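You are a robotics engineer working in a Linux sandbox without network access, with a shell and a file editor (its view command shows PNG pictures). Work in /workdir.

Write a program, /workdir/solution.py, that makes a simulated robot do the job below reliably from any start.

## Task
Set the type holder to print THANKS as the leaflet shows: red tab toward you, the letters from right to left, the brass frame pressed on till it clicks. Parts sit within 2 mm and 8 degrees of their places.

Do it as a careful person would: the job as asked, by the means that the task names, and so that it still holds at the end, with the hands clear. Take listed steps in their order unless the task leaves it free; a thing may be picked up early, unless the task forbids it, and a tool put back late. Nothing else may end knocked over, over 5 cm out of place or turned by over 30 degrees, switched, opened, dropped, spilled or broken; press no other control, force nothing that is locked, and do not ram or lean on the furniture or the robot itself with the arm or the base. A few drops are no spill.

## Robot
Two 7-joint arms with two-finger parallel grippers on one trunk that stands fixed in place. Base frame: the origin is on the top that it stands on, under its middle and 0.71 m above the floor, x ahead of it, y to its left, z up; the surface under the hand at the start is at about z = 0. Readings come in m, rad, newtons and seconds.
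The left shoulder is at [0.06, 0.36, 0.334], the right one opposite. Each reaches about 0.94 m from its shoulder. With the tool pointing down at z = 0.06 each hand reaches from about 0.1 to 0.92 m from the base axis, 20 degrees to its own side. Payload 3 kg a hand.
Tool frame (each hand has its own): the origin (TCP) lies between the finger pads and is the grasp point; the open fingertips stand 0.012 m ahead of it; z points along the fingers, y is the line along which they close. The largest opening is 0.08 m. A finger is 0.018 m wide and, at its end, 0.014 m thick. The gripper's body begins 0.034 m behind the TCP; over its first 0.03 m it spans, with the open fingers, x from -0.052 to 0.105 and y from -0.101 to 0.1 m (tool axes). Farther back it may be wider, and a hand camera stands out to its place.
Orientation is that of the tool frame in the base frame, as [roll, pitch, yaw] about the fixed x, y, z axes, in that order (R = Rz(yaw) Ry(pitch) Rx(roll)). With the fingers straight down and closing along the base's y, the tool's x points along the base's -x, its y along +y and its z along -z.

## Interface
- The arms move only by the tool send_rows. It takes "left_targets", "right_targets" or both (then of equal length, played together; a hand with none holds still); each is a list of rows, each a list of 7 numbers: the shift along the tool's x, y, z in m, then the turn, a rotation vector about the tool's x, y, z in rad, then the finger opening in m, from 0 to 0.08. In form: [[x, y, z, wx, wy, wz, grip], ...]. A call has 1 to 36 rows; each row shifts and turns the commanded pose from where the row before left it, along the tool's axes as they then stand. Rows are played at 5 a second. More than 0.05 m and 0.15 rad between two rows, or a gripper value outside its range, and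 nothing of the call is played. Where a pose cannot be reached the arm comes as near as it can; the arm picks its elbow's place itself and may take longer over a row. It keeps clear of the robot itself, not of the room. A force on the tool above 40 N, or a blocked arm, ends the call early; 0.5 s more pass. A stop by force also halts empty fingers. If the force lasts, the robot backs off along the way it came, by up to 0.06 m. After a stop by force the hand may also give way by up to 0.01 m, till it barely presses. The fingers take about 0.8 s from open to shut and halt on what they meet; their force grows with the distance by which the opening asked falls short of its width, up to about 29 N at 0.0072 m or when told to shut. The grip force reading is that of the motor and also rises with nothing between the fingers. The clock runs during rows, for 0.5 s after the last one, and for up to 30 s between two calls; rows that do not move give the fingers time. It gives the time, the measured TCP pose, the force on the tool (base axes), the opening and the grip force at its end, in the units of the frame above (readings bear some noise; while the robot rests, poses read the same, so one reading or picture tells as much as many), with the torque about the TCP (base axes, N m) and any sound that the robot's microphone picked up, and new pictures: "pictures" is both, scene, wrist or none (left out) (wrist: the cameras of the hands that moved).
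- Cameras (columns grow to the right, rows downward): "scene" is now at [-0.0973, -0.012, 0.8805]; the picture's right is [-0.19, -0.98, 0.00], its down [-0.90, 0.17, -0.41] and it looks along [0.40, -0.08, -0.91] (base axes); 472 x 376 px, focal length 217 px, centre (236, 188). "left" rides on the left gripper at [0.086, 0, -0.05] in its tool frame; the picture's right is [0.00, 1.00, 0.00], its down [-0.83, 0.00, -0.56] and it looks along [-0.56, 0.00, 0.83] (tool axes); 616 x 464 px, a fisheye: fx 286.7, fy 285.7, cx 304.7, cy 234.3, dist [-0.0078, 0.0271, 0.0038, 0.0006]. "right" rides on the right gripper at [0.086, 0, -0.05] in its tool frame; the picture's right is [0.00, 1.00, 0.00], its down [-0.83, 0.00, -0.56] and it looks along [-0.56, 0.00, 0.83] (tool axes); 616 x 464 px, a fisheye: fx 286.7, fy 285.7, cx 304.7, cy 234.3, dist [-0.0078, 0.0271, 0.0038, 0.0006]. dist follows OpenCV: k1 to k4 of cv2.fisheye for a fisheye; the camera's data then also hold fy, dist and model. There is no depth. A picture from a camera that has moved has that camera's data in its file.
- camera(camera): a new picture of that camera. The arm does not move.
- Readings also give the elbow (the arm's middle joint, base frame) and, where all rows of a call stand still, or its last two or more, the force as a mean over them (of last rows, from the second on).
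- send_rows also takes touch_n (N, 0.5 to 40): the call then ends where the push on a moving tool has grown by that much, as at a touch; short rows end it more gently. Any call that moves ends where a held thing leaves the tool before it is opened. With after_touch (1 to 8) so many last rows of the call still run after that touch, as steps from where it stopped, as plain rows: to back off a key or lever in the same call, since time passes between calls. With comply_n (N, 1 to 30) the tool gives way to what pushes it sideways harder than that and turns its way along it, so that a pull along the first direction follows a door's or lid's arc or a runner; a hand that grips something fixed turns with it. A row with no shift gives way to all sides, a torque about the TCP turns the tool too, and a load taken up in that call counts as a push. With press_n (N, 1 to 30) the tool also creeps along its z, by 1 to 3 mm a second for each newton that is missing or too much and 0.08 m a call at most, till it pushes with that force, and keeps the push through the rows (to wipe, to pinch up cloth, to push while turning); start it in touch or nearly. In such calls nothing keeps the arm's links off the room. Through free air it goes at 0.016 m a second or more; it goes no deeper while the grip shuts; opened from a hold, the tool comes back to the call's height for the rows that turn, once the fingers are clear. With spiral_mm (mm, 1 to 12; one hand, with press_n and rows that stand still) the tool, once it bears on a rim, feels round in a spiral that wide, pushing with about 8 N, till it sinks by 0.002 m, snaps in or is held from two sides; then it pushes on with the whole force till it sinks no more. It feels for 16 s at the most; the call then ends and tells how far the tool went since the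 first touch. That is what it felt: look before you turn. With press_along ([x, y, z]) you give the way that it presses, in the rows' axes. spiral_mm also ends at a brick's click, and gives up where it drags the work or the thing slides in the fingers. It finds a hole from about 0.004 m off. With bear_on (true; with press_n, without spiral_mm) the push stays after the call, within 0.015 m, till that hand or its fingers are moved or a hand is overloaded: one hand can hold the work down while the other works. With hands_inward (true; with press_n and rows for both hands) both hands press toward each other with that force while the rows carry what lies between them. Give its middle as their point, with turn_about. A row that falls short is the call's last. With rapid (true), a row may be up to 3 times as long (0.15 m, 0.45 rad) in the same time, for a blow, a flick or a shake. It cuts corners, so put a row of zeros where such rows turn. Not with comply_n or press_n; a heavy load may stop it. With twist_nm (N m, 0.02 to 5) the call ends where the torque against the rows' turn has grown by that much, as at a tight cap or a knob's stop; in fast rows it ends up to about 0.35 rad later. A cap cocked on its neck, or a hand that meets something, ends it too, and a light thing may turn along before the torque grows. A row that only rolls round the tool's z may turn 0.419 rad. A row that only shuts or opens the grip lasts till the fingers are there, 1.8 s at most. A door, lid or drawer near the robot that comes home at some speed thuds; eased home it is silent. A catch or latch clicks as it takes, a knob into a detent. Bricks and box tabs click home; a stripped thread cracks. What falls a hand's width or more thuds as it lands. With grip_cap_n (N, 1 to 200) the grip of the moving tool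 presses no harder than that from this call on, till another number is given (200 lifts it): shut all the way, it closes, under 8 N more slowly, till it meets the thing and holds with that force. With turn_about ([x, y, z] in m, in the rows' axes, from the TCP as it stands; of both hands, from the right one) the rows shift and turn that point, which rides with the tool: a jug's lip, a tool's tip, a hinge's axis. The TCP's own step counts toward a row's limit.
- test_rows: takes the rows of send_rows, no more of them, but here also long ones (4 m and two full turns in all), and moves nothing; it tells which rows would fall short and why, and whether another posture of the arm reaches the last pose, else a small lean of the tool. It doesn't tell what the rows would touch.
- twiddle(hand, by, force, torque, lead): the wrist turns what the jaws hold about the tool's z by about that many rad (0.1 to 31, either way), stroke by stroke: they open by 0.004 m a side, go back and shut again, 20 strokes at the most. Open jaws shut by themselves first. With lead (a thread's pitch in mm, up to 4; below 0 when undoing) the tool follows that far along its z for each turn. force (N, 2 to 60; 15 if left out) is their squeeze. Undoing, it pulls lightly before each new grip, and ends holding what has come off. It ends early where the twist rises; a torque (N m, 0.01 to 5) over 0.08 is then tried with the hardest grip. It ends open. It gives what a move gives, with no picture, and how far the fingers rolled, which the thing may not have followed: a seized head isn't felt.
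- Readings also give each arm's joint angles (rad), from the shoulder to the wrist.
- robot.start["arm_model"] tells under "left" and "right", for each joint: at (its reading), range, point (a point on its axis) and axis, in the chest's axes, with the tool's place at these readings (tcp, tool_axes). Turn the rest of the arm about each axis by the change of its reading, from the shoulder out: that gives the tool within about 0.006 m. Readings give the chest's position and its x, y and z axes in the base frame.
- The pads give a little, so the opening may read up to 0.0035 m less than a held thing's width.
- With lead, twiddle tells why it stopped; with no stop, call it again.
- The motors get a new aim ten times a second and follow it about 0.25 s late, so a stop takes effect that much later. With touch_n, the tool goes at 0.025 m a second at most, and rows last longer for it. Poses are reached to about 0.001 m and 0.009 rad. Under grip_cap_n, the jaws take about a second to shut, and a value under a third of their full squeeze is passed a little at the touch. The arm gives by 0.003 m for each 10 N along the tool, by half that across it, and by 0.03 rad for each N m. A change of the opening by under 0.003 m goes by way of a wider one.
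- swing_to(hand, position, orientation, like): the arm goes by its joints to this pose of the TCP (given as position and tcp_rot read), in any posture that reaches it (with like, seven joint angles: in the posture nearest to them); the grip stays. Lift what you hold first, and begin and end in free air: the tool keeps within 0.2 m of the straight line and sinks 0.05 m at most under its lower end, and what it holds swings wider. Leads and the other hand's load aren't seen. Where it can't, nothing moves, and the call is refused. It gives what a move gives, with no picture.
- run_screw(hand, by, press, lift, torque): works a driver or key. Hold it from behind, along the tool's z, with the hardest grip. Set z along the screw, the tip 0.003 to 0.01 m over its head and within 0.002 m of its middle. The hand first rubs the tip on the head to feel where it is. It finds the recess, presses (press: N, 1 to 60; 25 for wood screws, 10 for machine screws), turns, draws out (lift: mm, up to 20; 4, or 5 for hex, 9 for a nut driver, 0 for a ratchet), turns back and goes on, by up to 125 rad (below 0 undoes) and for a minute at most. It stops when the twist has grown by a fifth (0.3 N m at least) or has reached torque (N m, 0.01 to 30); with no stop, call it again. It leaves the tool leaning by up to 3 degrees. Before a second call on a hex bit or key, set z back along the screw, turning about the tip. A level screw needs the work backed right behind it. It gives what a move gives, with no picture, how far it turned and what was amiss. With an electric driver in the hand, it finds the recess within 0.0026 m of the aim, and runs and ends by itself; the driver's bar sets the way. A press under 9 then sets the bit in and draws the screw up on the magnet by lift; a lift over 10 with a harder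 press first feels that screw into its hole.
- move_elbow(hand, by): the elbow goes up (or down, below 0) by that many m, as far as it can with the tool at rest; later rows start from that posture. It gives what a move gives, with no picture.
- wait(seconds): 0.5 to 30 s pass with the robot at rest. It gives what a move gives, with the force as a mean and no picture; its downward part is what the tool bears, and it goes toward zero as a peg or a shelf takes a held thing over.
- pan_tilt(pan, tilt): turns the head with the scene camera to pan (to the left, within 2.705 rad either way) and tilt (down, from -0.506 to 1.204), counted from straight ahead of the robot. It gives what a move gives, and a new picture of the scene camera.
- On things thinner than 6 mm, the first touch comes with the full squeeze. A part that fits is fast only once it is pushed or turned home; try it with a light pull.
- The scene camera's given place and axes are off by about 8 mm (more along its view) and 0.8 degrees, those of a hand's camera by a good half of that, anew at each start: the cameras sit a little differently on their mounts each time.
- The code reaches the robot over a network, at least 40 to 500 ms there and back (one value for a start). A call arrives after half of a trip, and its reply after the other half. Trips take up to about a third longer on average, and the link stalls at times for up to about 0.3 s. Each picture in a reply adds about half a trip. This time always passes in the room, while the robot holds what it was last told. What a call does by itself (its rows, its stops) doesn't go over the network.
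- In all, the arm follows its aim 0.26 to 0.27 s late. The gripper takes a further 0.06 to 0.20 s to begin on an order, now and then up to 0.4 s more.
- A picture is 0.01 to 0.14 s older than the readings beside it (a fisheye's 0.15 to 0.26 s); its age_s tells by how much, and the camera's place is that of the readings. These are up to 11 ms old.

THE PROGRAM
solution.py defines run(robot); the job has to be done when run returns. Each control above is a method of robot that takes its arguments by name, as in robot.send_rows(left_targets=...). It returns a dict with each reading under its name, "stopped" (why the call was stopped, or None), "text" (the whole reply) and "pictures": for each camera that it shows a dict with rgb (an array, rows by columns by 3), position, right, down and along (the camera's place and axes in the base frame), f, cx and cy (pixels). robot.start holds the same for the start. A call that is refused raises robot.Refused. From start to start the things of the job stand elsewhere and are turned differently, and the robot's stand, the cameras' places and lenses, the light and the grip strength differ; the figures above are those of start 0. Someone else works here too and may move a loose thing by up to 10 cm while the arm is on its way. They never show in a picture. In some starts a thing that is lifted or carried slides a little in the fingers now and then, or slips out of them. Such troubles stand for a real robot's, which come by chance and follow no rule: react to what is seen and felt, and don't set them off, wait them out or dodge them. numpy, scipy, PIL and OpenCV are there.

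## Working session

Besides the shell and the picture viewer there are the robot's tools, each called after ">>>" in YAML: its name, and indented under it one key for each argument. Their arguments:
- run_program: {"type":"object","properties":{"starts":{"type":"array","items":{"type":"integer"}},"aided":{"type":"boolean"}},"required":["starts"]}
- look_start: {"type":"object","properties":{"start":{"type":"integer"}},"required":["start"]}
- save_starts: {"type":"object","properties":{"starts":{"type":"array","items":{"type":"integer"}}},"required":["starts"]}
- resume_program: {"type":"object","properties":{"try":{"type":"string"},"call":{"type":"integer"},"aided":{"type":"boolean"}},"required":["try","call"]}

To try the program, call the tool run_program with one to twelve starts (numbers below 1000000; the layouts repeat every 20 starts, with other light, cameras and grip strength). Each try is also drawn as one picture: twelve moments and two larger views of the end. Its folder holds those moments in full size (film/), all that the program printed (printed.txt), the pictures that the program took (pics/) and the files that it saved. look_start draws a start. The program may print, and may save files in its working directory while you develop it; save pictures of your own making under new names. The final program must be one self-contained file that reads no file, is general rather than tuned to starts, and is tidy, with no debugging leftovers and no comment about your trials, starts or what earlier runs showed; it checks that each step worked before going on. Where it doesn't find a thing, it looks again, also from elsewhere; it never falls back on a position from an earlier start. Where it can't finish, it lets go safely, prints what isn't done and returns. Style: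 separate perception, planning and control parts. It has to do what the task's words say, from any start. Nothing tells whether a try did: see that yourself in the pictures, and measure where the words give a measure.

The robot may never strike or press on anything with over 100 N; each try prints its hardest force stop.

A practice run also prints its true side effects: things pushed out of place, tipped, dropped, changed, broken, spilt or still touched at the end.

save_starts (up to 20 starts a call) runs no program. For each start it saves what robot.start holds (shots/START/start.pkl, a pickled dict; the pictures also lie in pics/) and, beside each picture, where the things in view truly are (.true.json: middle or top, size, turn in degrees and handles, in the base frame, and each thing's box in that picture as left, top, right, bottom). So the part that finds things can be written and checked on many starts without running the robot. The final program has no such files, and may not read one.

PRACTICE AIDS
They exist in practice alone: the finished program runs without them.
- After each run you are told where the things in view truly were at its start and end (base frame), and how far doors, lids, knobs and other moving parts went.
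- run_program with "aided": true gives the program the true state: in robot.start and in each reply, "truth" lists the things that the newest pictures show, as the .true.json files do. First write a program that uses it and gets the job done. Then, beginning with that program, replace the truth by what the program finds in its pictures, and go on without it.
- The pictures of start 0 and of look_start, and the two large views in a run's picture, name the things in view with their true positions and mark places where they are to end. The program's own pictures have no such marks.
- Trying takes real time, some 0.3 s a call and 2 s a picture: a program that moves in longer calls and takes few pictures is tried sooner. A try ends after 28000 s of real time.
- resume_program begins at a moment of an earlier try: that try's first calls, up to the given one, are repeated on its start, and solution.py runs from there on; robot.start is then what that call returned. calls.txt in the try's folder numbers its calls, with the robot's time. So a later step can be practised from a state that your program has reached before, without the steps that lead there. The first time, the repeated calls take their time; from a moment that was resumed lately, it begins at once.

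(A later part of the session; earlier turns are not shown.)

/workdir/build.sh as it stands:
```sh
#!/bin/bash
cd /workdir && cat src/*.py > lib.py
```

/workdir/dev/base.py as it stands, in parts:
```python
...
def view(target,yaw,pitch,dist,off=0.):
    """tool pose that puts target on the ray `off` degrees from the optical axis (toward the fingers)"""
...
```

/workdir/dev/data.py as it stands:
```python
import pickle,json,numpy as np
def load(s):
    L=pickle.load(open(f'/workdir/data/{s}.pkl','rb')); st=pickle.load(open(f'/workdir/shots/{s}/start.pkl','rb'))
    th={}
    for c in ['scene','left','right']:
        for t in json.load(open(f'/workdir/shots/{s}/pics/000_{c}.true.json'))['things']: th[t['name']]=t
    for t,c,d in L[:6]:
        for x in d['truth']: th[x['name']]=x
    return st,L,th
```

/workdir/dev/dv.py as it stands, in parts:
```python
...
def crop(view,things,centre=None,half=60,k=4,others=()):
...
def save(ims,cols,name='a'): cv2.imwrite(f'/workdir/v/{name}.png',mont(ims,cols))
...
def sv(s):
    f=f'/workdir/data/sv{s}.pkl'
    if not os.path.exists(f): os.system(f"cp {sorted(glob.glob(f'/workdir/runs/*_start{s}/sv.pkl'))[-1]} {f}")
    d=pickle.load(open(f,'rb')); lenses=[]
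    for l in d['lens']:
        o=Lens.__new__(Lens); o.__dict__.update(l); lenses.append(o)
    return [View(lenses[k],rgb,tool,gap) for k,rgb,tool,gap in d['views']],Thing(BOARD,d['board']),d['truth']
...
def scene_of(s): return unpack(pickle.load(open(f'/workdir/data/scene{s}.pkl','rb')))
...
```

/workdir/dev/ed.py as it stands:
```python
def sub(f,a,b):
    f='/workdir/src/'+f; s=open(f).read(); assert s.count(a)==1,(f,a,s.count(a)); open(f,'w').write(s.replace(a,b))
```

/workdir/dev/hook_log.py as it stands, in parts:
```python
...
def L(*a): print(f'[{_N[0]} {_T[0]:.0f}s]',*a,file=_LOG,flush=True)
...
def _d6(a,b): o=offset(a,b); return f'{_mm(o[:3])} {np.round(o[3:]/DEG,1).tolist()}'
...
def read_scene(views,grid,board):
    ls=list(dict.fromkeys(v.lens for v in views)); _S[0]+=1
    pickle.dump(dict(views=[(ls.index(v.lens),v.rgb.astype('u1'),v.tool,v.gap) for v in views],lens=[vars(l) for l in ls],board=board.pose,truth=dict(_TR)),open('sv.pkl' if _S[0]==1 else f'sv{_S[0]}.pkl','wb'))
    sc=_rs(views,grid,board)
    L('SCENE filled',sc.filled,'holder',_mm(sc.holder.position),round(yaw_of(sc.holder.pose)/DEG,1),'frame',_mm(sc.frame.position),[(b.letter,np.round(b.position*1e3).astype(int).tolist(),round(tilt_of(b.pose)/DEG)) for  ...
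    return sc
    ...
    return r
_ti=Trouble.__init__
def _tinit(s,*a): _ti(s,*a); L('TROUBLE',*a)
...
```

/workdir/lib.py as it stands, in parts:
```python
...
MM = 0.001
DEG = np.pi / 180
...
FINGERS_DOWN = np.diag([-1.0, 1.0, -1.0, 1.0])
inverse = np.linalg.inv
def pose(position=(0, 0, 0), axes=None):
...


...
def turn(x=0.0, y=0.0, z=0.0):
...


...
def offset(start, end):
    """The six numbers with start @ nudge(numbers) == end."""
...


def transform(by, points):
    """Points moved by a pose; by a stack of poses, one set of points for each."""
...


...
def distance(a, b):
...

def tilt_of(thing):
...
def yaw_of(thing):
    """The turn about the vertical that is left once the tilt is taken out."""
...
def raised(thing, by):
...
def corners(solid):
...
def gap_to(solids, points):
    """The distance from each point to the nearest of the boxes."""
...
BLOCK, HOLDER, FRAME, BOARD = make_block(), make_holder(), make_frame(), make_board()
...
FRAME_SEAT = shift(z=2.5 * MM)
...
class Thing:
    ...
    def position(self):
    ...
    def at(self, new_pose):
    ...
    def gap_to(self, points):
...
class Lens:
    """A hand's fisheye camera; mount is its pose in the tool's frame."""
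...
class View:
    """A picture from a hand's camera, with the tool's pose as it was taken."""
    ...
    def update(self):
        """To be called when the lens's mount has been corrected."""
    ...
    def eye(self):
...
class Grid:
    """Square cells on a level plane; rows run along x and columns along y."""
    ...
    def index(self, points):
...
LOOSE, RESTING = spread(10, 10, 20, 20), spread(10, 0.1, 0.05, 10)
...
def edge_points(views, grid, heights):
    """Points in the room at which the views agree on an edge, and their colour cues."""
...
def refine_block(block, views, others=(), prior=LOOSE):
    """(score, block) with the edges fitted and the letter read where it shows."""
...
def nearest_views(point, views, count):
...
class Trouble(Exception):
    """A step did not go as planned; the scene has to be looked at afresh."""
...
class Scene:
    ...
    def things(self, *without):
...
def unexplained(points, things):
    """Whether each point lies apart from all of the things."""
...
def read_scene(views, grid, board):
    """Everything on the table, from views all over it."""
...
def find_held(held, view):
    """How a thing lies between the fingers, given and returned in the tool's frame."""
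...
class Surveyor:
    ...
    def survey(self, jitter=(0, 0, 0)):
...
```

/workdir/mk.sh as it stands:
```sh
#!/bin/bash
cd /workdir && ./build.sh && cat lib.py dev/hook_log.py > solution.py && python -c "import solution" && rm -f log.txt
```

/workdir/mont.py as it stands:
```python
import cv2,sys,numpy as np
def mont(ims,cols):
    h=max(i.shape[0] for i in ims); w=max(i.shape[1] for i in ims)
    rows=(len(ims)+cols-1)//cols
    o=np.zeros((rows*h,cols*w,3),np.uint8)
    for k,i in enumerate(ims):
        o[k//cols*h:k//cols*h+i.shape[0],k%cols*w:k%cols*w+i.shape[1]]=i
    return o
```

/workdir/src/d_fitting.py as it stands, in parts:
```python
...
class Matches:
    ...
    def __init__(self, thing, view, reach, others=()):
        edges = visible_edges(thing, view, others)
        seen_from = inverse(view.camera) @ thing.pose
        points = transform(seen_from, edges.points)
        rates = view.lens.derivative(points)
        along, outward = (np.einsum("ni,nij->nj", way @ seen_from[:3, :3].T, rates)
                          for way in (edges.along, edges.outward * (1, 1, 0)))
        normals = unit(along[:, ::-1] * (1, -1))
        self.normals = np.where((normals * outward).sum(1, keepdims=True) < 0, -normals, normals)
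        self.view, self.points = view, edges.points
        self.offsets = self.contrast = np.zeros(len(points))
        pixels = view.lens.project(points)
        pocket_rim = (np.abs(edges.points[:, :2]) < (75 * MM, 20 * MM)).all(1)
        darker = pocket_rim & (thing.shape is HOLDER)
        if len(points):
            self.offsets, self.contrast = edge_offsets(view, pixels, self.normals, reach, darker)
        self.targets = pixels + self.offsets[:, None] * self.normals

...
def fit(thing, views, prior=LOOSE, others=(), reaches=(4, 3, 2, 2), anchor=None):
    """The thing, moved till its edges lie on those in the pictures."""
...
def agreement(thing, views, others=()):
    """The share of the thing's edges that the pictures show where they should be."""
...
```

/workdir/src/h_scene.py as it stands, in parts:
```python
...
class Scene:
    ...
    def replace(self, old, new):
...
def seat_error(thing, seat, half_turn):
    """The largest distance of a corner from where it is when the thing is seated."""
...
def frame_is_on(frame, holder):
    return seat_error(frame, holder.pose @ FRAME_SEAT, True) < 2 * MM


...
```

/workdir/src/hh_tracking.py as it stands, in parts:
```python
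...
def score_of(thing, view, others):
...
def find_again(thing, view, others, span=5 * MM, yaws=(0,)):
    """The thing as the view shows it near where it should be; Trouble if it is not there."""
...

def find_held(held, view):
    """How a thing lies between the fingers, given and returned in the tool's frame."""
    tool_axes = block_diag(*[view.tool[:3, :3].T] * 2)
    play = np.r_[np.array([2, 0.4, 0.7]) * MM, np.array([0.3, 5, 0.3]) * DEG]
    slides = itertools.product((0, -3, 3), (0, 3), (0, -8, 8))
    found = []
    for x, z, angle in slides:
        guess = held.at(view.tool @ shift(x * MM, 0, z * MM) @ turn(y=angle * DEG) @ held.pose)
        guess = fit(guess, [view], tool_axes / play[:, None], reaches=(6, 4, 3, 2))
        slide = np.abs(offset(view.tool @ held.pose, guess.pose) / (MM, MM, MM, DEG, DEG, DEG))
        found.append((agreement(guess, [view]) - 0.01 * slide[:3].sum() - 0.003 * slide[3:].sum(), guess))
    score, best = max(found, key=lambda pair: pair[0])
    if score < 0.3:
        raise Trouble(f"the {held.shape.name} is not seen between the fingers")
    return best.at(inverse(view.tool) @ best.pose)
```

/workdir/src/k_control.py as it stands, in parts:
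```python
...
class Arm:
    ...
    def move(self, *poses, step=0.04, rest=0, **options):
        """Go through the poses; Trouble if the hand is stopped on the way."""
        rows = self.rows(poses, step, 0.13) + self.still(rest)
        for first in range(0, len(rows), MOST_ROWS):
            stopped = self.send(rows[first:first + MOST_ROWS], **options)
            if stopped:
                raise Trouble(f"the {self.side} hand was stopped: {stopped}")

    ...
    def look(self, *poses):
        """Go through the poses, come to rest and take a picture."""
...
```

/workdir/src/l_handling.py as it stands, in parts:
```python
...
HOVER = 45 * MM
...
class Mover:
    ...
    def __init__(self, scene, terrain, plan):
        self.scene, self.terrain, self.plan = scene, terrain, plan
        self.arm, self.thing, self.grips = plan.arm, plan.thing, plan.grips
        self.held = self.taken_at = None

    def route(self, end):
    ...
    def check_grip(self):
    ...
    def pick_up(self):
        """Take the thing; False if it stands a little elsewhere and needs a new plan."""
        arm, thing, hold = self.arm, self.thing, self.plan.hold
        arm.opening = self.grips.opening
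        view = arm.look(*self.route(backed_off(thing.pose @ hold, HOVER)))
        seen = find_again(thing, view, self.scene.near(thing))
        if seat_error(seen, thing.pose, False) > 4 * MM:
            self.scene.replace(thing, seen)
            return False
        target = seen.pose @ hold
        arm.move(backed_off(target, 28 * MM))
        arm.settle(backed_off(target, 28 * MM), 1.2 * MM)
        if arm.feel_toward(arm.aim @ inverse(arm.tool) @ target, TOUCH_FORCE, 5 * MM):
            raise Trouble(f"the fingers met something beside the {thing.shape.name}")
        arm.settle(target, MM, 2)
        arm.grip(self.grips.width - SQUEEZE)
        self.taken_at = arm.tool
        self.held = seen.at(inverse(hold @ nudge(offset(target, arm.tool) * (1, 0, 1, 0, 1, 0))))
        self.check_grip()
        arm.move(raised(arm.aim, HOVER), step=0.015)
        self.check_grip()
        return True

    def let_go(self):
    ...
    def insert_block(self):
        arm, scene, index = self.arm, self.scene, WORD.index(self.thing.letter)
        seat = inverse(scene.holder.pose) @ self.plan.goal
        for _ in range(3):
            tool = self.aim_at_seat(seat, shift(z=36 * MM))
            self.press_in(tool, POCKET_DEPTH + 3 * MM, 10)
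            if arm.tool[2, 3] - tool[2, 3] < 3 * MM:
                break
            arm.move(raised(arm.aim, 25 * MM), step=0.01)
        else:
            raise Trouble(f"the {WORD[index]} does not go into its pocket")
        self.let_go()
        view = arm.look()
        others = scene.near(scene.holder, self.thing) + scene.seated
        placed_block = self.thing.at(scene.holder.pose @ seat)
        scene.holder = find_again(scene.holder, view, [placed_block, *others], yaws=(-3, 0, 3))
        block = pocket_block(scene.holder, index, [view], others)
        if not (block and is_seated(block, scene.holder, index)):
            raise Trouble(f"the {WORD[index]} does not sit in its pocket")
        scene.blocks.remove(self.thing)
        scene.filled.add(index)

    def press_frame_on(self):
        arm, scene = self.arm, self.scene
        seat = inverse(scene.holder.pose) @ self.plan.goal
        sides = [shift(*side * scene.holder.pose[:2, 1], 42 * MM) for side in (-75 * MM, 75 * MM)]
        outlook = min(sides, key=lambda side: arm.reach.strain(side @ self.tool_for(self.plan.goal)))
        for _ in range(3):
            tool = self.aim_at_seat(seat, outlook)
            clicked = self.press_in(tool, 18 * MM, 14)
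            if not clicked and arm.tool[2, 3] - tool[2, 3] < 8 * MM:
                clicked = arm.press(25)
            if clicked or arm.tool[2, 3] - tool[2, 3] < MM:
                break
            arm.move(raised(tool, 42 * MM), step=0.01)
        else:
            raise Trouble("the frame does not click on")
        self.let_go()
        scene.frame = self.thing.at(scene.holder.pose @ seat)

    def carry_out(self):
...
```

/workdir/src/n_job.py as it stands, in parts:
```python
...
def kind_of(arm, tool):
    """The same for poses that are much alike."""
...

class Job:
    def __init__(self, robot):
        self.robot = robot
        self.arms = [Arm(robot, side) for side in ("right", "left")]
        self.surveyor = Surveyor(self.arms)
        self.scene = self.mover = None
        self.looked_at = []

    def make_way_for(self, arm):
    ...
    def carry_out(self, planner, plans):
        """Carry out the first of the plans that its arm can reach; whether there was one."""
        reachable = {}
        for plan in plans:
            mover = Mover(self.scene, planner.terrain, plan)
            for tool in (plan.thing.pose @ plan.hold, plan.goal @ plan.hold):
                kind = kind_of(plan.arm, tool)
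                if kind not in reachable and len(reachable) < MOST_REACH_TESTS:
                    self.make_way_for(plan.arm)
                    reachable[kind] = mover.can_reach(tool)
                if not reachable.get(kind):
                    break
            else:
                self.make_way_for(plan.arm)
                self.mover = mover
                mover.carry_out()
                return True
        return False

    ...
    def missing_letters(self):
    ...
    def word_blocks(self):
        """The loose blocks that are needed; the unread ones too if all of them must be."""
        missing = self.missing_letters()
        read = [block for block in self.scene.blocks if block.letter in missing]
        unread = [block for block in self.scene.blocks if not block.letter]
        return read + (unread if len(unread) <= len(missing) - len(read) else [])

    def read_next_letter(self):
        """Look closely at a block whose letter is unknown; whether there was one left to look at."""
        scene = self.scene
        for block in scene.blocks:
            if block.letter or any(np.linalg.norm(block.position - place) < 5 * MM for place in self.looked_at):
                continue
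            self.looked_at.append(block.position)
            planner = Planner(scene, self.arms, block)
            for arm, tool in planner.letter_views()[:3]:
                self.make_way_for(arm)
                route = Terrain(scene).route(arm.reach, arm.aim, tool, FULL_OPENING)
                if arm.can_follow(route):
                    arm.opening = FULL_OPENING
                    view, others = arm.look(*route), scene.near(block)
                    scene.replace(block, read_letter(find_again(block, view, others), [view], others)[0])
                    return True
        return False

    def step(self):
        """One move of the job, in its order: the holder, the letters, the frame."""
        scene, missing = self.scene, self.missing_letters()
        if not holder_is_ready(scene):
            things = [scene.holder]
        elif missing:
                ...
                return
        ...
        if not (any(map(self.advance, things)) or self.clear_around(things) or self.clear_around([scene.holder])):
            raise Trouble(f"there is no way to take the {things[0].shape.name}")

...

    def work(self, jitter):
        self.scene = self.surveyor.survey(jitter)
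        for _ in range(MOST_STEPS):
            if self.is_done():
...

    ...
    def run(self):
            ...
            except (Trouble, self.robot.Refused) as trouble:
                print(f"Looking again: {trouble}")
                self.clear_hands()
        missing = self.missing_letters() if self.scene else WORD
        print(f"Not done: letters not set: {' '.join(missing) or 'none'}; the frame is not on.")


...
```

```bash
cd /workdir && cut -c1-230 runs/016_start0/log.txt | sed 's/the force on the tool changed by as much as was asked.*F/TOUCH F/; s/stopped in row/row/; s/; the comm[a-z ]*//'
```

```text
[54 80s] SCENE filled set() holder [235.2, -52.2, 33.9] -86.0 frame [158.2, -57.5, 26.5] [(None, [298, 110, 11], 94), ('N', [468, -80, 12], 0), ('A', [457, -25, 12], 0), ('S', [460, -132, 12], 0), ('E', [313, -17, 24], 0), ('T', [
[56 80s] PLAN block T tilt0 left c0.8 w20/32 y44p-5>y-86p-5 SEAT
[58 106s] TROUBLE the block is not where it was
[58 106s]   v1 again block FAILED truth letter t [44.1, -62.3, 0.0] tilt 0
[86 151s] SCENE filled set() holder [235.2, -52.1, 33.9] -86.1 frame [158.3, -57.4, 26.5] [(None, [298, 111, 10], 93), ('E', [313, -17, 24], 0), ('N', [468, -80, 12], 0), ('S', [460, -132, 12], 0), ('T', [423, 156, 12], 0), ('A', 
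[88 151s] PLAN block T tilt0 left c0.6 w20/32 y-45p0>y-176p0 SEAT
[90 179s]   v2 again block 0.84 [0.4, -0.4, -0.0] [-0.0, -0.0, -0.7] truth letter t [0.8, 0.5, 0.0] tilt 0
[97 191s]   v3 held 0.96 [2.1, 0.3, 0.3] [0.0, -1.6, 0.0] gap 19.3 truth letter t [1.0, 0.2, 2.2] tilt 0
[97 191s]   v4 again holder 0.98 [0.1, 0.2, 0.0] [0.0, 0.0, 0.0] truth type hol [5.4, -0.2, -0.0] tilt 0
[99 194s]   >> send_rows row 1 (left hand): the held thing left the toolF [[1.0, 0.5, 0.3]]
[99 194s] TROUBLE the left hand was stopped: row 1 (left hand): the held thing left the tool
[104 205s]   >> swing_to  F []
[130 243s] SCENE filled set() holder [235.0, -52.1, 33.8] -86.0 frame [158.0, -57.4, 26.4] [(None, [298, 111, 9], 92), (None, [239, -123, 44], 90), ('E', [313, -17, 24], 0), ('N', [468, -80, 12], 0), ('S', [460, -132, 12], 0), ('A
[133 279s]   v5 again block 0.70 [-0.0, 0.0, -1.4] [0.0, 0.5, -0.1] truth letter k [-0.3, 1.1, -0.5] tilt 90
[136 285s]   test: left hand would fall short: row 4 (row 4: the arm would meet the other arm; short by 0.008 m and 0.0 rad; no clear posture reaches the last pose from here; it does with t
[139 292s]   v6 again block 0.82 [0.0, 0.4, -0.5] [0.9, 0.2, 0.5] truth letter t [0.4, 0.4, -0.0] tilt 90
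[140 292s]   test: left hand would fall short: row 4, 5, 6 (row 4: the arm would meet the other arm; short by 0.005 m and 0.314 rad; no clear posture reaches the last pose from here; it doe
[142 292s] PLAN block T tilt91 left c0.7 w26/38 y-125p1>y-180p-0 lean0 rest90 at [396.4, -146.4]
[144 313s]   v7 again block 0.94 [-0.0, 0.1, 0.4] [-0.8, -0.2, -0.3] truth letter t [0.3, 0.0, -0.0] tilt 90
[155 327s]   >> send_rows row 11 (left hand): TOUCH F [[0.2, 0.3, 0.0]]
[158 331s]   v8 again block 0.78 [0.0, 0.8, 1.2] [0.5, -0.5, -0.3] truth letter t [-0.8, -0.2, -0.2] tilt 90
[160 331s] PLAN block T tilt89 left c1.4 w20/32 y-181p44>y-90p-41 lean4 rest0 at [383.0, 48.1]
[162 335s]   v9 again block 0.88 [-0.0, 0.1, -0.3] [0.8, 0.1, -0.1] truth letter t [-0.5, -0.3, -0.2] tilt 90
[169 349s]   >> send_rows row 10 (left hand): TOUCH F [[0.3, -0.5, 1.8]]
[172 352s]   v10 again block 0.81 [-0.2, -0.9, -0.0] [-0.0, -0.0, -1.4] truth letter t [0.1, -0.7, -0.1] tilt 0
[174 352s] PLAN block T tilt0 left c0.6 w20/32 y-181p-0>y-176p0 SEAT
[176 357s]   v11 again block 0.84 [-0.2, -0.7, -0.0] [-0.0, -0.0, 1.0] truth letter t [-0.7, -0.5, -0.1] tilt 0
[184 367s]   v12 held 1.00 [-0.2, 0.3, -0.0] [0.0, 0.8, 0.0] gap 19.2 truth letter t [-0.0, -0.9, 0.1] tilt 0
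[184 367s]   v13 again holder 0.99 [0.3, 0.2, 0.0] [0.0, 0.0, -0.2] truth type hol [5.3, -0.4, -0.2] tilt 0
[190 375s]   >> send_rows the left tool went since the first touch: [0.0, 0.0002, -0.0111] | row 4 (left hand): it sank and bears again, or is held from two sidesF [[-0.5, 1.
[190 375s]   pressed [-0.6, -0.4, 0.1] False
[193 379s]   v14 again holder 0.98 [-0.2, 0.1, 0.0] [-0.0, 0.0, 0.2] truth type hol [5.3, -0.2, -0.2] tilt 0
[193 379s]   pocket 0 ('T', np.float64(1.3))
[195 379s] PLAN block H tilt0 left c0.6 w20/32 y-130p-0>y-86p0 SEAT
[197 382s]   v15 again block 0.90 [-0.1, -0.5, -0.0] [0.0, 0.0, -1.0] truth letter h [0.0, -0.7, -0.0] tilt 0
[205 393s]   v16 held 0.96 [-0.3, 0.3, -0.5] [-0.0, 0.6, 0.0] gap 19.3 truth letter h [0.7, -0.5, -0.1] tilt 1
[205 393s]   v17 again holder 0.95 [-0.1, 0.4, 0.0] [-0.0, 0.0, -0.1] truth type hol [5.8, -0.1, -0.2] tilt 0
[210 405s]   >> send_rows the left tool went since the first touch: [0.0003, -0.0009, 0.0001] | row 4 (left hand): it sank and bears again, or is held from two sidesF [[-1.0,
[210 405s]   pressed [0.6, -1.2, 0.2] False
[213 408s]   v18 again holder 0.87 [-0.1, 0.1, 0.0] [0.0, 0.0, -0.1] truth type hol [5.9, 1.0, -0.2] tilt 0
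[213 408s]   pocket 1 ('H', np.float64(1.3))
[215 408s] PLAN block A tilt0 left c1.6 w20/32 y-87p-5>y-86p-5 SEAT
[217 413s]   v19 again block 0.89 [0.1, 0.4, -0.0] [0.0, -0.0, -1.1] truth letter a [0.2, -0.2, 0.0] tilt 0
[224 423s]   v20 held 0.93 [-0.5, 0.2, 0.1] [-0.0, 0.1, 0.0] gap 19.3 truth letter a [0.3, -0.5, -0.1] tilt 0
[224 423s]   v21 again holder 0.95 [0.2, -0.1, 0.0] [-0.0, -0.0, -0.0] truth type hol [5.7, 0.8, -0.1] tilt 0
[230 435s]   >> send_rows the left tool went since the first touch: [0.0001, 0.0007, 0.0001] | row 4 (left hand): it sank and bears again, or is held from two sidesF [[0.1, -
[230 435s]   pressed [-0.4, 0.2, 0.0] False
[233 439s]   v22 again holder 0.82 [-0.4, 0.1, 0.0] [-0.0, -0.0, -0.0] truth type hol [4.8, 0.3, -0.1] tilt 0
[233 439s]   pocket 2 ('A', np.float64(1.1))
[235 439s] PLAN block N tilt0 left c0.1 w20/32 y17p-0>y-90p0 lean0 rest0 at [396.4, -146.4]
[237 446s]   v23 again block 0.84 [0.5, -0.4, 0.0] [-0.0, 0.0, 0.2] truth letter n [0.2, 0.5, 0.0] tilt 0
[246 461s]   >> send_rows row 10 (left hand): TOUCH F [[0.2, -0.2, 1.1]]
[249 465s]   v24 again block 0.80 [0.3, 0.8, 0.0] [-0.0, -0.0, 0.8] truth letter n [-0.2, -0.6, -0.1] tilt 0
[251 465s] PLAN block N tilt0 left c0.6 w20/32 y1p-0>y-86p0 SEAT
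[253 469s]   v25 again block 0.87 [0.2, 0.5, -0.0] [0.0, -0.0, -0.6] truth letter n [-0.0, -0.1, -0.1] tilt 0
[261 481s]   v26 held 0.92 [0.2, 0.3, 2.4] [-0.0, -0.5, 0.0] gap 19.3 truth letter n [-0.0, -0.1, 0.3] tilt 1
[261 481s]   v27 again holder 0.94 [-0.1, 0.1, 0.0] [-0.0, 0.0, 0.0] truth type hol [5.0, 0.3, -0.1] tilt 0
[264 490s]   >> send_rows the left tool went since the first touch: [-0.0002, 0.0018, -0.0002] | row 4 (left hand): it sank and bears again, or is held from two sidesF [[0.7,
[264 490s]   pressed [-0.4, 1.2, -0.2] False
[267 494s]   v28 again holder 0.72 [-1.2, -0.3, 0.0] [-0.0, 0.0, 0.1] truth type hol [5.5, 0.5, -0.1] tilt 0
[267 494s]   pocket 3 ('N', np.float64(1.6))
[269 494s] PLAN block K tilt93 left c2.3 w26/38 y-90p38>y-90p-35 lean20 rest0 at [383.0, 48.1]
[271 498s]   v29 again block 0.87 [0.1, -0.3, 1.9] [-0.1, 1.3, -0.1] truth letter k [-0.0, -0.8, -0.5] tilt 90
[279 510s]   >> send_rows row 11 (left hand): TOUCH F [[-0.6, 0.3, 2.0]]
[282 514s]   v30 again block 0.79 [4.5, 0.4, -0.0] [-0.0, -0.0, -0.2] truth letter k [0.5, -1.4, -0.1] tilt 0
[284 514s] PLAN block K tilt0 left c2.2 w20/32 y-90p0>y-266p-0 SEAT
[286 517s]   v31 again block 0.85 [0.6, 0.2, -0.0] [-0.0, 0.0, -0.3] truth letter k [0.3, -0.8, -0.1] tilt 0
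[293 530s]   v32 held 0.95 [-0.1, 0.3, -0.4] [0.0, 0.5, -0.0] gap 19.1 truth letter k [-0.4, 0.6, 0.5] tilt 0
[293 530s]   v33 again holder 0.64 [-0.1, -0.5, -0.0] [-0.0, -0.0, -0.0] truth type hol [5.1, 0.6, -0.1] tilt 0
[299 542s]   >> send_rows the left tool went since the first touch: [-0.0018, 0.0018, -0.0001] | row 4 (left hand): it sank and bears again, or is held from two sidesF [[-0.5
[299 542s]   pressed [-1.3, 1.7, 0.3] False
[302 546s]   v34 again holder 0.68 [-1.5, -1.0, -0.0] [-0.0, -0.0, 0.6] truth type hol [4.0, -0.0, -0.1] tilt 0
[302 546s]   pocket 4 ('K', np.float64(1.4))
[305 558s]   >> swing_to  F []
[307 558s] PLAN block S tilt0 right c2.1 w20/32 y101p20>y94p20 SEAT
[309 564s]   v35 again block 0.73 [-0.7, -0.5, -0.0] [0.0, 0.0, 0.4] truth letter s [-0.5, 0.5, 0.0] tilt 0
[317 575s]   v36 held 0.92 [2.0, 0.3, 0.5] [0.0, -5.1, -0.0] gap 19.6 truth letter s [0.0, -0.6, 2.4] tilt 4
[317 575s]   v37 again holder 0.57 [0.9, 0.1, 0.0] [0.0, -0.0, 0.2] truth type hol [4.2, -1.0, -0.1] tilt 0
[321 586s]   >> send_rows the right tool went since the first touch: [0.0001, 0.0014, 0.0] | row 4 (right hand): it sank and bears again, or is held from two sidesF [[0.1, -0
[321 586s]   pressed [-0.0, 1.8, 1.7] False
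[324 589s] TROUBLE the holder is not where it was
[324 589s]   v38 again holder FAILED truth type hol [4.2, -1.0, -0.1] tilt 0
[352 633s] SCENE filled {0, 1, 2, 3, 4, 5} holder [234.4, -48.7, 34.0] -85.5 frame [158.0, -56.6, 26.2] [('E', [313, -16, 24], 0), ('L', [380, -71, 24], 0), (None, [201, -106, 26], 98)]
[354 633s] PLAN frame None tilt1 left c1.8 w54/66 y-86p0>y-85p0 SEAT
[356 654s]   v39 again frame 0.95 [-0.2, -0.5, -0.0] [0.0, 0.0, -0.0] truth brass fr [0.6, 0.2, -0.8] tilt 0
[363 663s]   v40 held 0.80 [-0.3, 0.2, -0.2] [0.0, 0.2, 0.2] gap 53.9 truth brass fr [0.9, -0.1, -0.5] tilt 1
[363 663s]   v41 again holder 0.74 [0.5, 0.3, -0.0] [-0.0, -0.0, -0.1] truth type hol [4.7, -0.1, -0.0] tilt 0
[366 669s]   >> send_rows the left tool went since the first touch: [-0.0003, -0.0002, -0.0009] | heard: snap | row 4 (left hand): it sank and bears again, or is held from two sides
[366 669s]   pressed [-0.2, -0.3, -0.0] True
[371 679s]   >> swing_to  F []
[371 679s] END real 650 s
```

View /workdir/runs/016_start0/film.png

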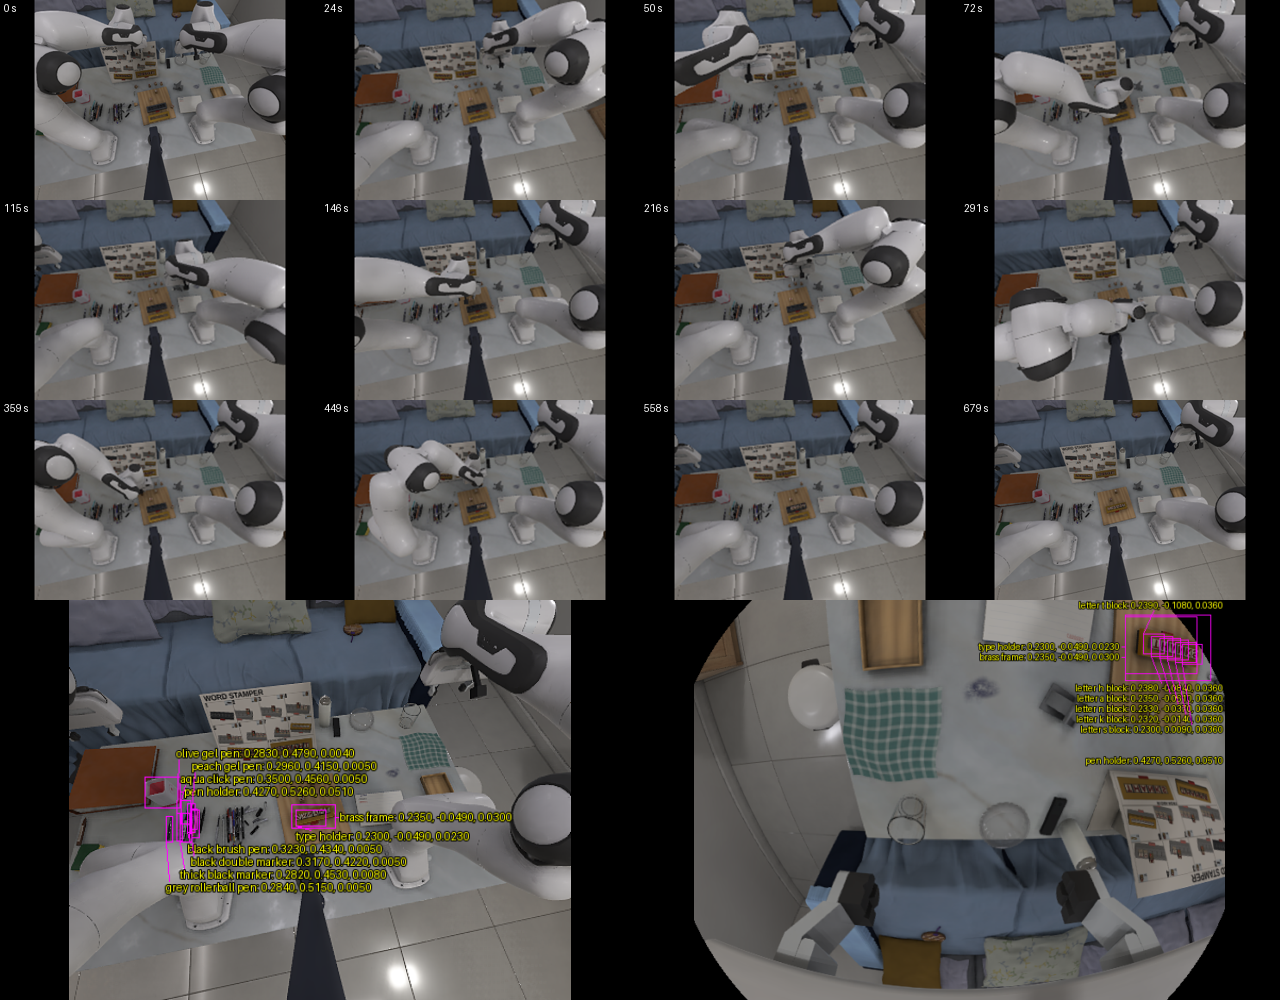

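```bash
cd /workdir/dev && cat >> dv.py <<'E'
SH={s.name:s for s in (BLOCK,HOLDER,FRAME,BOARD)}
def ut(t): return Thing(SH[t[0]],t[1],t[2])
def uv(v):
    o=Lens.__new__(Lens); o.__dict__.update(v[3]); return View(o,v[0],v[1],v[2])
def rec(run,n):
    d=pickle.load(open(glob.glob(f'/workdir/runs/{run}/v{n:03d}_*.pkl')[0],'rb')); d['view']=uv(d['view']); d['thing']=ut(d['thing']); d['others']=[ut(o) for o in d.get('others',[])]; return d
def svf(f):
    d=pickle.load(open(f,'rb')); lenses=[]
    for l in d['lens']:
        o=Lens.__new__(Lens); o.__dict__.update(l); lenses.append(o)
    B=Thing(BOARD,d['board']); near, far = 0.09, B.position[0] + 0.38
    g = Grid(((near + far) / 2, B.position[1]), ((far - near) / 2, 0.37), 1.5 * MM)
    return [View(lenses[k],rgb,tool,gap) for k,rgb,tool,gap in d['views']],g,B,d['truth']
E
cat > /workdir/lg.sh <<'E'
#!/bin/bash
# compact log view
sed 's/the force on the tool changed by as much as was asked.*F/TOUCH F/; s/stopped in row/row/; s/; the comm[a-z ]*//; s/tool went since the first touch/went/; s/it sank and bears again, or is held from two sides/sank/; s/send_rows //; s/np.float64//; s/-0\.0\([],]\)/0\1/g; s/ 0\.0\([],]\)/ 0\1/g; s/\[0\.0,/[0,/g; s/, /,/g' /workdir/runs/$1/log.txt | grep -v swing_to | cut -c1-${2:-200}
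E
chmod +x /workdir/lg.sh; export OMP_NUM_THREADS=1; python - <<'E'
from dv import *
ims=[]
for n in (3,36,12):
    d=rec('016_start0',n); v=d['view']; h=find_held(d['thing'],v); ims.append(crop(v,[h.at(v.tool@h.pose)],half=60,k=3))
d=rec('016_start0',38); ims.append(crop(d['view'],[d['thing']],half=180,k=1,others=d['others']))
d=rec('016_start0',41); ims.append(crop(d['view'],[d['thing']],half=180,k=1,others=d['others']))
V,g,B,th=svf('/workdir/runs/016_start0/sv4.pkl'); sc=read_scene(V,g,B); b=[b for b in sc.blocks if not b.letter][0]; vs=nearest_views(b.position,V,6)
print(refine_block(b,vs,sc.things(B,b))[0]); ims.append(crop(vs[0],[b],half=45,k=4))
save(ims,3)
E
```

```text
0.461734321921263
```

View /workdir/v/a.png

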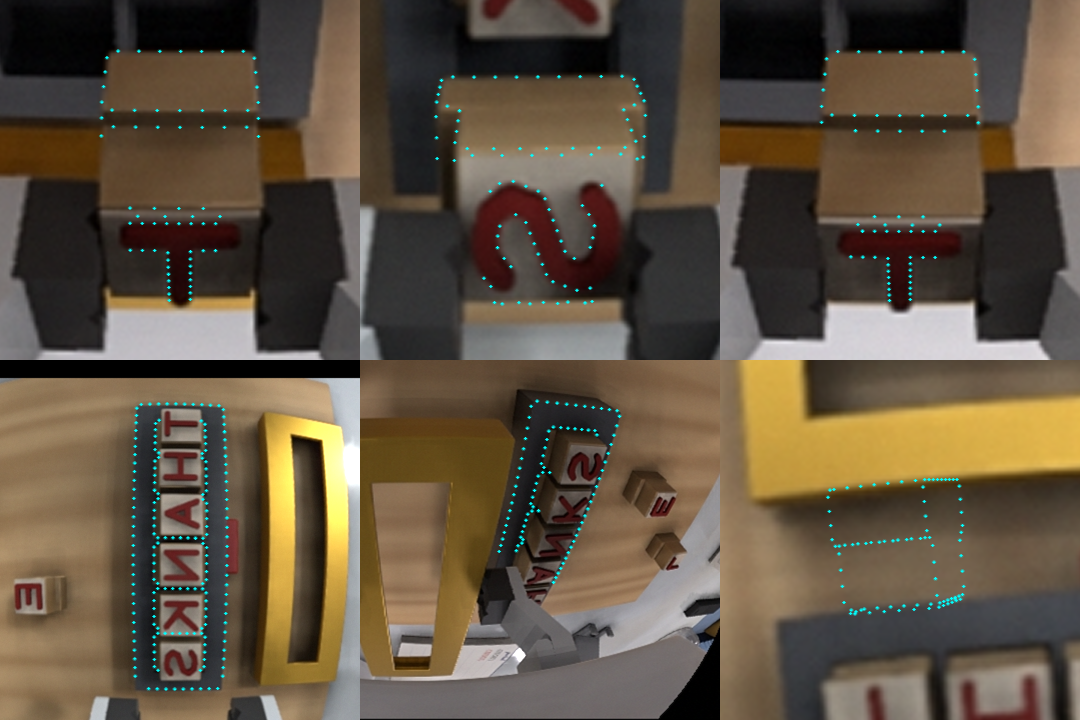

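```bash
cd /workdir/dev && python - <<'E'
from ed import sub
sub('d_fitting.py','''        darker = pocket_rim & (thing.shape is HOLDER)
''','''        darker = pocket_rim & (thing.shape is HOLDER)
        for other in others if darker.any() else ():
            darker &= other.gap_to(transform(thing.pose, edges.points)) > 2 * MM
''')
t='hh_tracking.py'
s=open('/workdir/src/'+t).read(); a=s.index('def find_held')
s=s[:a]+'''def find_held(held, view):
    """How a thing lies between the fingers, in the tool's frame; it may have slid down or turned."""
    level_axes = turn(z=yaw_of(view.tool @ FINGERS_DOWN))[:3, :3]
    play = np.r_[np.array([0.5, 0.4, 2.5]) * MM, np.array([0.3, 5, 0.3]) * DEG]
    prior = block_diag(level_axes.T, level_axes.T) / play[:, None]
    found = []
    for drop, angle in itertools.product((0, 3, 6), (0, -8, 8)):
        guess = held.at(raised(view.tool @ turn(y=angle * DEG) @ held.pose, -drop * MM))
        guess = fit(guess, [view], prior, reaches=(6, 4, 3, 2))
        found.append((agreement(guess, [view]) - 0.004 * drop - 0.002 * abs(angle), guess))
    score, best = max(found, key=lambda pair: pair[0])
    if score < 0.3:
        raise Trouble(f"the {held.shape.name} is not seen between the fingers")
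    return best.at(inverse(view.tool) @ best.pose)


'''
open('/workdir/src/'+t,'w').write(s)
n='n_job.py'
sub(n,'''        """The loose blocks that are needed; the unread ones too if all of them must be."""
        missing = self.missing_letters()
        read = [block for block in self.scene.blocks if block.letter in missing]
        unread = [block for block in self.scene.blocks if not block.letter]
        return read + (unread if len(unread) <= len(missing) - len(read) else [])
''','''        """The loose blocks that are needed or, being unread, may be."""
        return [block for block in self.scene.blocks if block.letter in (None, *self.missing_letters())]
''')
E
../build.sh; export OMP_NUM_THREADS=1; python - <<'E'
from dv import *
for n in (3,12,16,20,26,32,36,40):
    d=rec('016_start0',n); v=d['view']; h=find_held(d['thing'],v); o=offset(np.eye(4),h.pose@inverse(d['thing'].pose)); print(n,(o[:3]*1e3).round(1),(o[3:]/DEG).round(1),round(agreement(h.at(v.tool@h.pose),[v]),2))
for n in (28,33,37,38,41):
    d=rec('016_start0',n); v=d['view']; r=find_again(d['thing'],v,d['others'],*d['a'],**d['k']); print(n,round(score_of(r,v,d['others']),2),(offset(d['thing'].pose,r.pose)[:3]*1e3).round(1))
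def support(V,g,sc):
    p,c=edge_points(V,g,np.r_[-6:54:2,54:130:3]*MM); p=p[unexplained(p,[sc.board,sc.holder,sc.frame]+sc.seated)]
    return [(b.letter,int(((b.gap_to(p)<2.5*MM)&(p[:,2]>b.bottom+8*MM)).sum())) for b in sc.blocks]
V,g,B,th=svf('/workdir/runs/016_start0/sv4.pkl'); print(support(V,g,read_scene(V,g,B)))
for s in (1,2,3,4,5,6,7,8,9,13):
    V,g,B,th=svf(f'/workdir/data/sv{s}.pkl'); print(s,support(V,g,scene_of(s)))
E
```

```text
3 [0.2 0.3 1.9] [ 0.  -0.4  0. ] 0.96
12 [-0.2  0.3 -0.1] [0.  0.8 0. ] 1.0
16 [-0.1  0.3 -0.6] [-0.   0.2  0. ] 0.97
20 [-0.   0.2 -0.2] [-0. -0.  0.] 0.9
26 [0.3 0.3 2.4] [-0.  -0.9  0. ] 0.91
32 [ 0.   0.3 -0.5] [ 0.  -0.1 -0. ] 0.94
36 [1.  0.3 1.2] [ 0.  -4.3  0. ] 0.88
40 [-0.3  0.2 -0.3] [0.  0.2 0.2] 0.8
28 0.86 [-1.2 -0.3 -0. ]
33 0.83 [-0.1 -0.4 -0. ]
37 0.77 [ 0.3  0.2 -0. ]
38 0.9 [-1.2  0.3 -0. ]
41 0.89 [ 0.4  0.4 -0. ]
[('E', 209), ('L', 193), (None, 14)]
1 [(None, 185), (None, 105), (None, 60), ('H', 176), ('E', 220), ('A', 171), ('S', 203), ('L', 212)]
2 [(None, 68), ('T', 174), ('H', 173), ('E', 227), ('S', 234), ('L', 231), ('A', 169), ('K', 201)]
3 [(None, 189), ('E', 219), ('N', 178), ('K', 199), ('L', 224), ('T', 168), ('A', 185), ('S', 206)]
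4 [(None, 193), ('S', 161), ('H', 163), ('T', 180), ('E', 205), ('L', 224), ('N', 208), ('K', 202)]
5 [(None, 91), ('N', 201), ('S', 180), ('E', 185), (None, 25), ('L', 215), ('T', 196), ('H', 124)]
6 [(None, 93), ('T', 181), ('E', 220), ('K', 228), ('N', 176), ('L', 234), ('A', 189), ('H', 182)]
7 [(None, 120), (None, 120), ('H', 178), ('E', 239), ('S', 187), ('N', 200), ('L', 230), ('T', 202)]
8 [('T', 151), ('K', 188), ('E', 219), ('A', 189), ('L', 219), ('H', 175), ('N', 196), ('S', 214)]
9 [(None, 74), ('K', 95), ('E', 205), ('S', 205), ('L', 214), ('T', 185), ('H', 164), ('N', 204)]
13 [('K', 184), (None, 73), (None, 26), ('E', 239), ('A', 165), ('L', 240), ('S', 216), ('T', 203)]
```

```bash
cd /workdir/dev && python - <<'E'
from ed import sub
n='n_job.py'; l='l_handling.py'; h='h_scene.py'
sub(h,'''    return seat_error(frame, holder.pose @ FRAME_SEAT, True) < 2 * MM
''','''    seat = holder.pose @ FRAME_SEAT
    heights = transform(inverse(seat) @ frame.pose, FRAME.corners)[:, 2] - FRAME.corners[:, 2]
    return seat_error(frame, seat, True) < 5 * MM and heights.max() < 2 * MM
''')
sub(l,'''        scene.frame = self.thing.at(scene.holder.pose @ seat)
''','''        view = arm.look()
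        seen = find_again(self.thing.at(scene.holder.pose @ seat), view, scene.seated)
        scene.frame = fit(seen, [view], LOOSE, scene.seated)
        if not frame_is_on(scene.frame, scene.holder):
            raise Trouble("the frame does not sit on the holder")
''')
sub(l,'''        self.held = self.taken_at = None
''','''        self.held = self.taken_at = self.trying = None
''')
sub(l,'''        target = seen.pose @ hold
''','''        target = self.trying = seen.pose @ hold
''')
sub(l,'''        arm.move(raised(arm.aim, HOVER), step=0.015)
        self.check_grip()
''','''        arm.move(raised(arm.aim, HOVER), step=0.015)
        self.check_grip()
        self.trying = None
''')
sub(n,'''        self.scene = self.mover = None
        self.looked_at = []
''','''        self.scene = self.mover = self.target = None
        self.looked_at, self.troubled_at, self.failed_grips = [], [], []
''')
sub(n,'''        reachable = {}
''','''        reachable = dict.fromkeys(self.failed_grips, False)
''')
sub(n,'''                self.mover = mover
''','''                self.mover, self.target = mover, plan.thing
''')
sub(n,'''            if block.letter or any(np.linalg.norm(block.position - place) < 5 * MM for place in self.looked_at):
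                continue
            self.looked_at.append(block.position)
''','''            if block.letter or is_at(block, self.looked_at):
                continue
            self.looked_at.append(block.position)
            self.target = block
''')
sub(n,'''class Job:''','''def is_at(thing, places):
    return any(np.linalg.norm(thing.position - place) < 6 * MM for place in places)


class Job:''')
sub(n,'''            raise Trouble(f"there is no way''','''            self.failed_grips = []
            raise Trouble(f"there is no way''')
sub(n,'''    def work(self, jitter):
        self.scene = self.surveyor.survey(jitter)
''','''    def drop_ghosts(self):
        """Forget an unread block that is one too many and could not be found or gripped before."""
        for block in self.word_blocks():
            surplus = len(self.word_blocks()) > len(self.missing_letters())
            if surplus and not block.letter and is_at(block, self.troubled_at):
                self.scene.blocks.remove(block)

    def learn_from_trouble(self):
        if self.target:
            self.troubled_at.append(self.target.position)
        if self.mover and self.mover.trying is not None:
            self.failed_grips.append(kind_of(self.mover.arm, self.mover.trying))

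    def work(self, jitter):
        self.scene = self.surveyor.survey(jitter)
        self.drop_ghosts()
''')
sub(n,'''                print(f"Looking again: {trouble}")
''','''                print(f"Looking again: {trouble}")
                self.learn_from_trouble()
''')
sub('k_control.py','raise Trouble(f"the {self.side} hand was stopped: {stopped}")','raise Trouble(f"the {self.side} hand did not get there ({stopped.split(\';\')[0]})")')
s=open('hook_log.py').read()
s=s.replace("_ti=Trouble","""_fo=frame_is_on
def frame_is_on(f,h):
    r=_fo(f,h)
    if distance(f.pose,h.pose)<.02: L('  frame_is_on',r,_d6(h.pose@FRAME_SEAT,f.pose))
    return r
_ti=Trouble""").replace("[(b.letter,np.round(b.position*1e3).astype(int).tolist(),round(tilt_of(b.pose)/DEG)) for b in sc.blocks]","' '.join(f'{b.letter}@{b.position[0]*1e3:.0f},{b.position[1]*1e3:.0f},{b.position[2]*1e3:.0f}t{tilt_of(b.pose)/DEG:.0f}' for b in sc.blocks)")
open('hook_log.py','w').write(s)
E
cd ..; ./mk.sh
```

```text
(no output)
```

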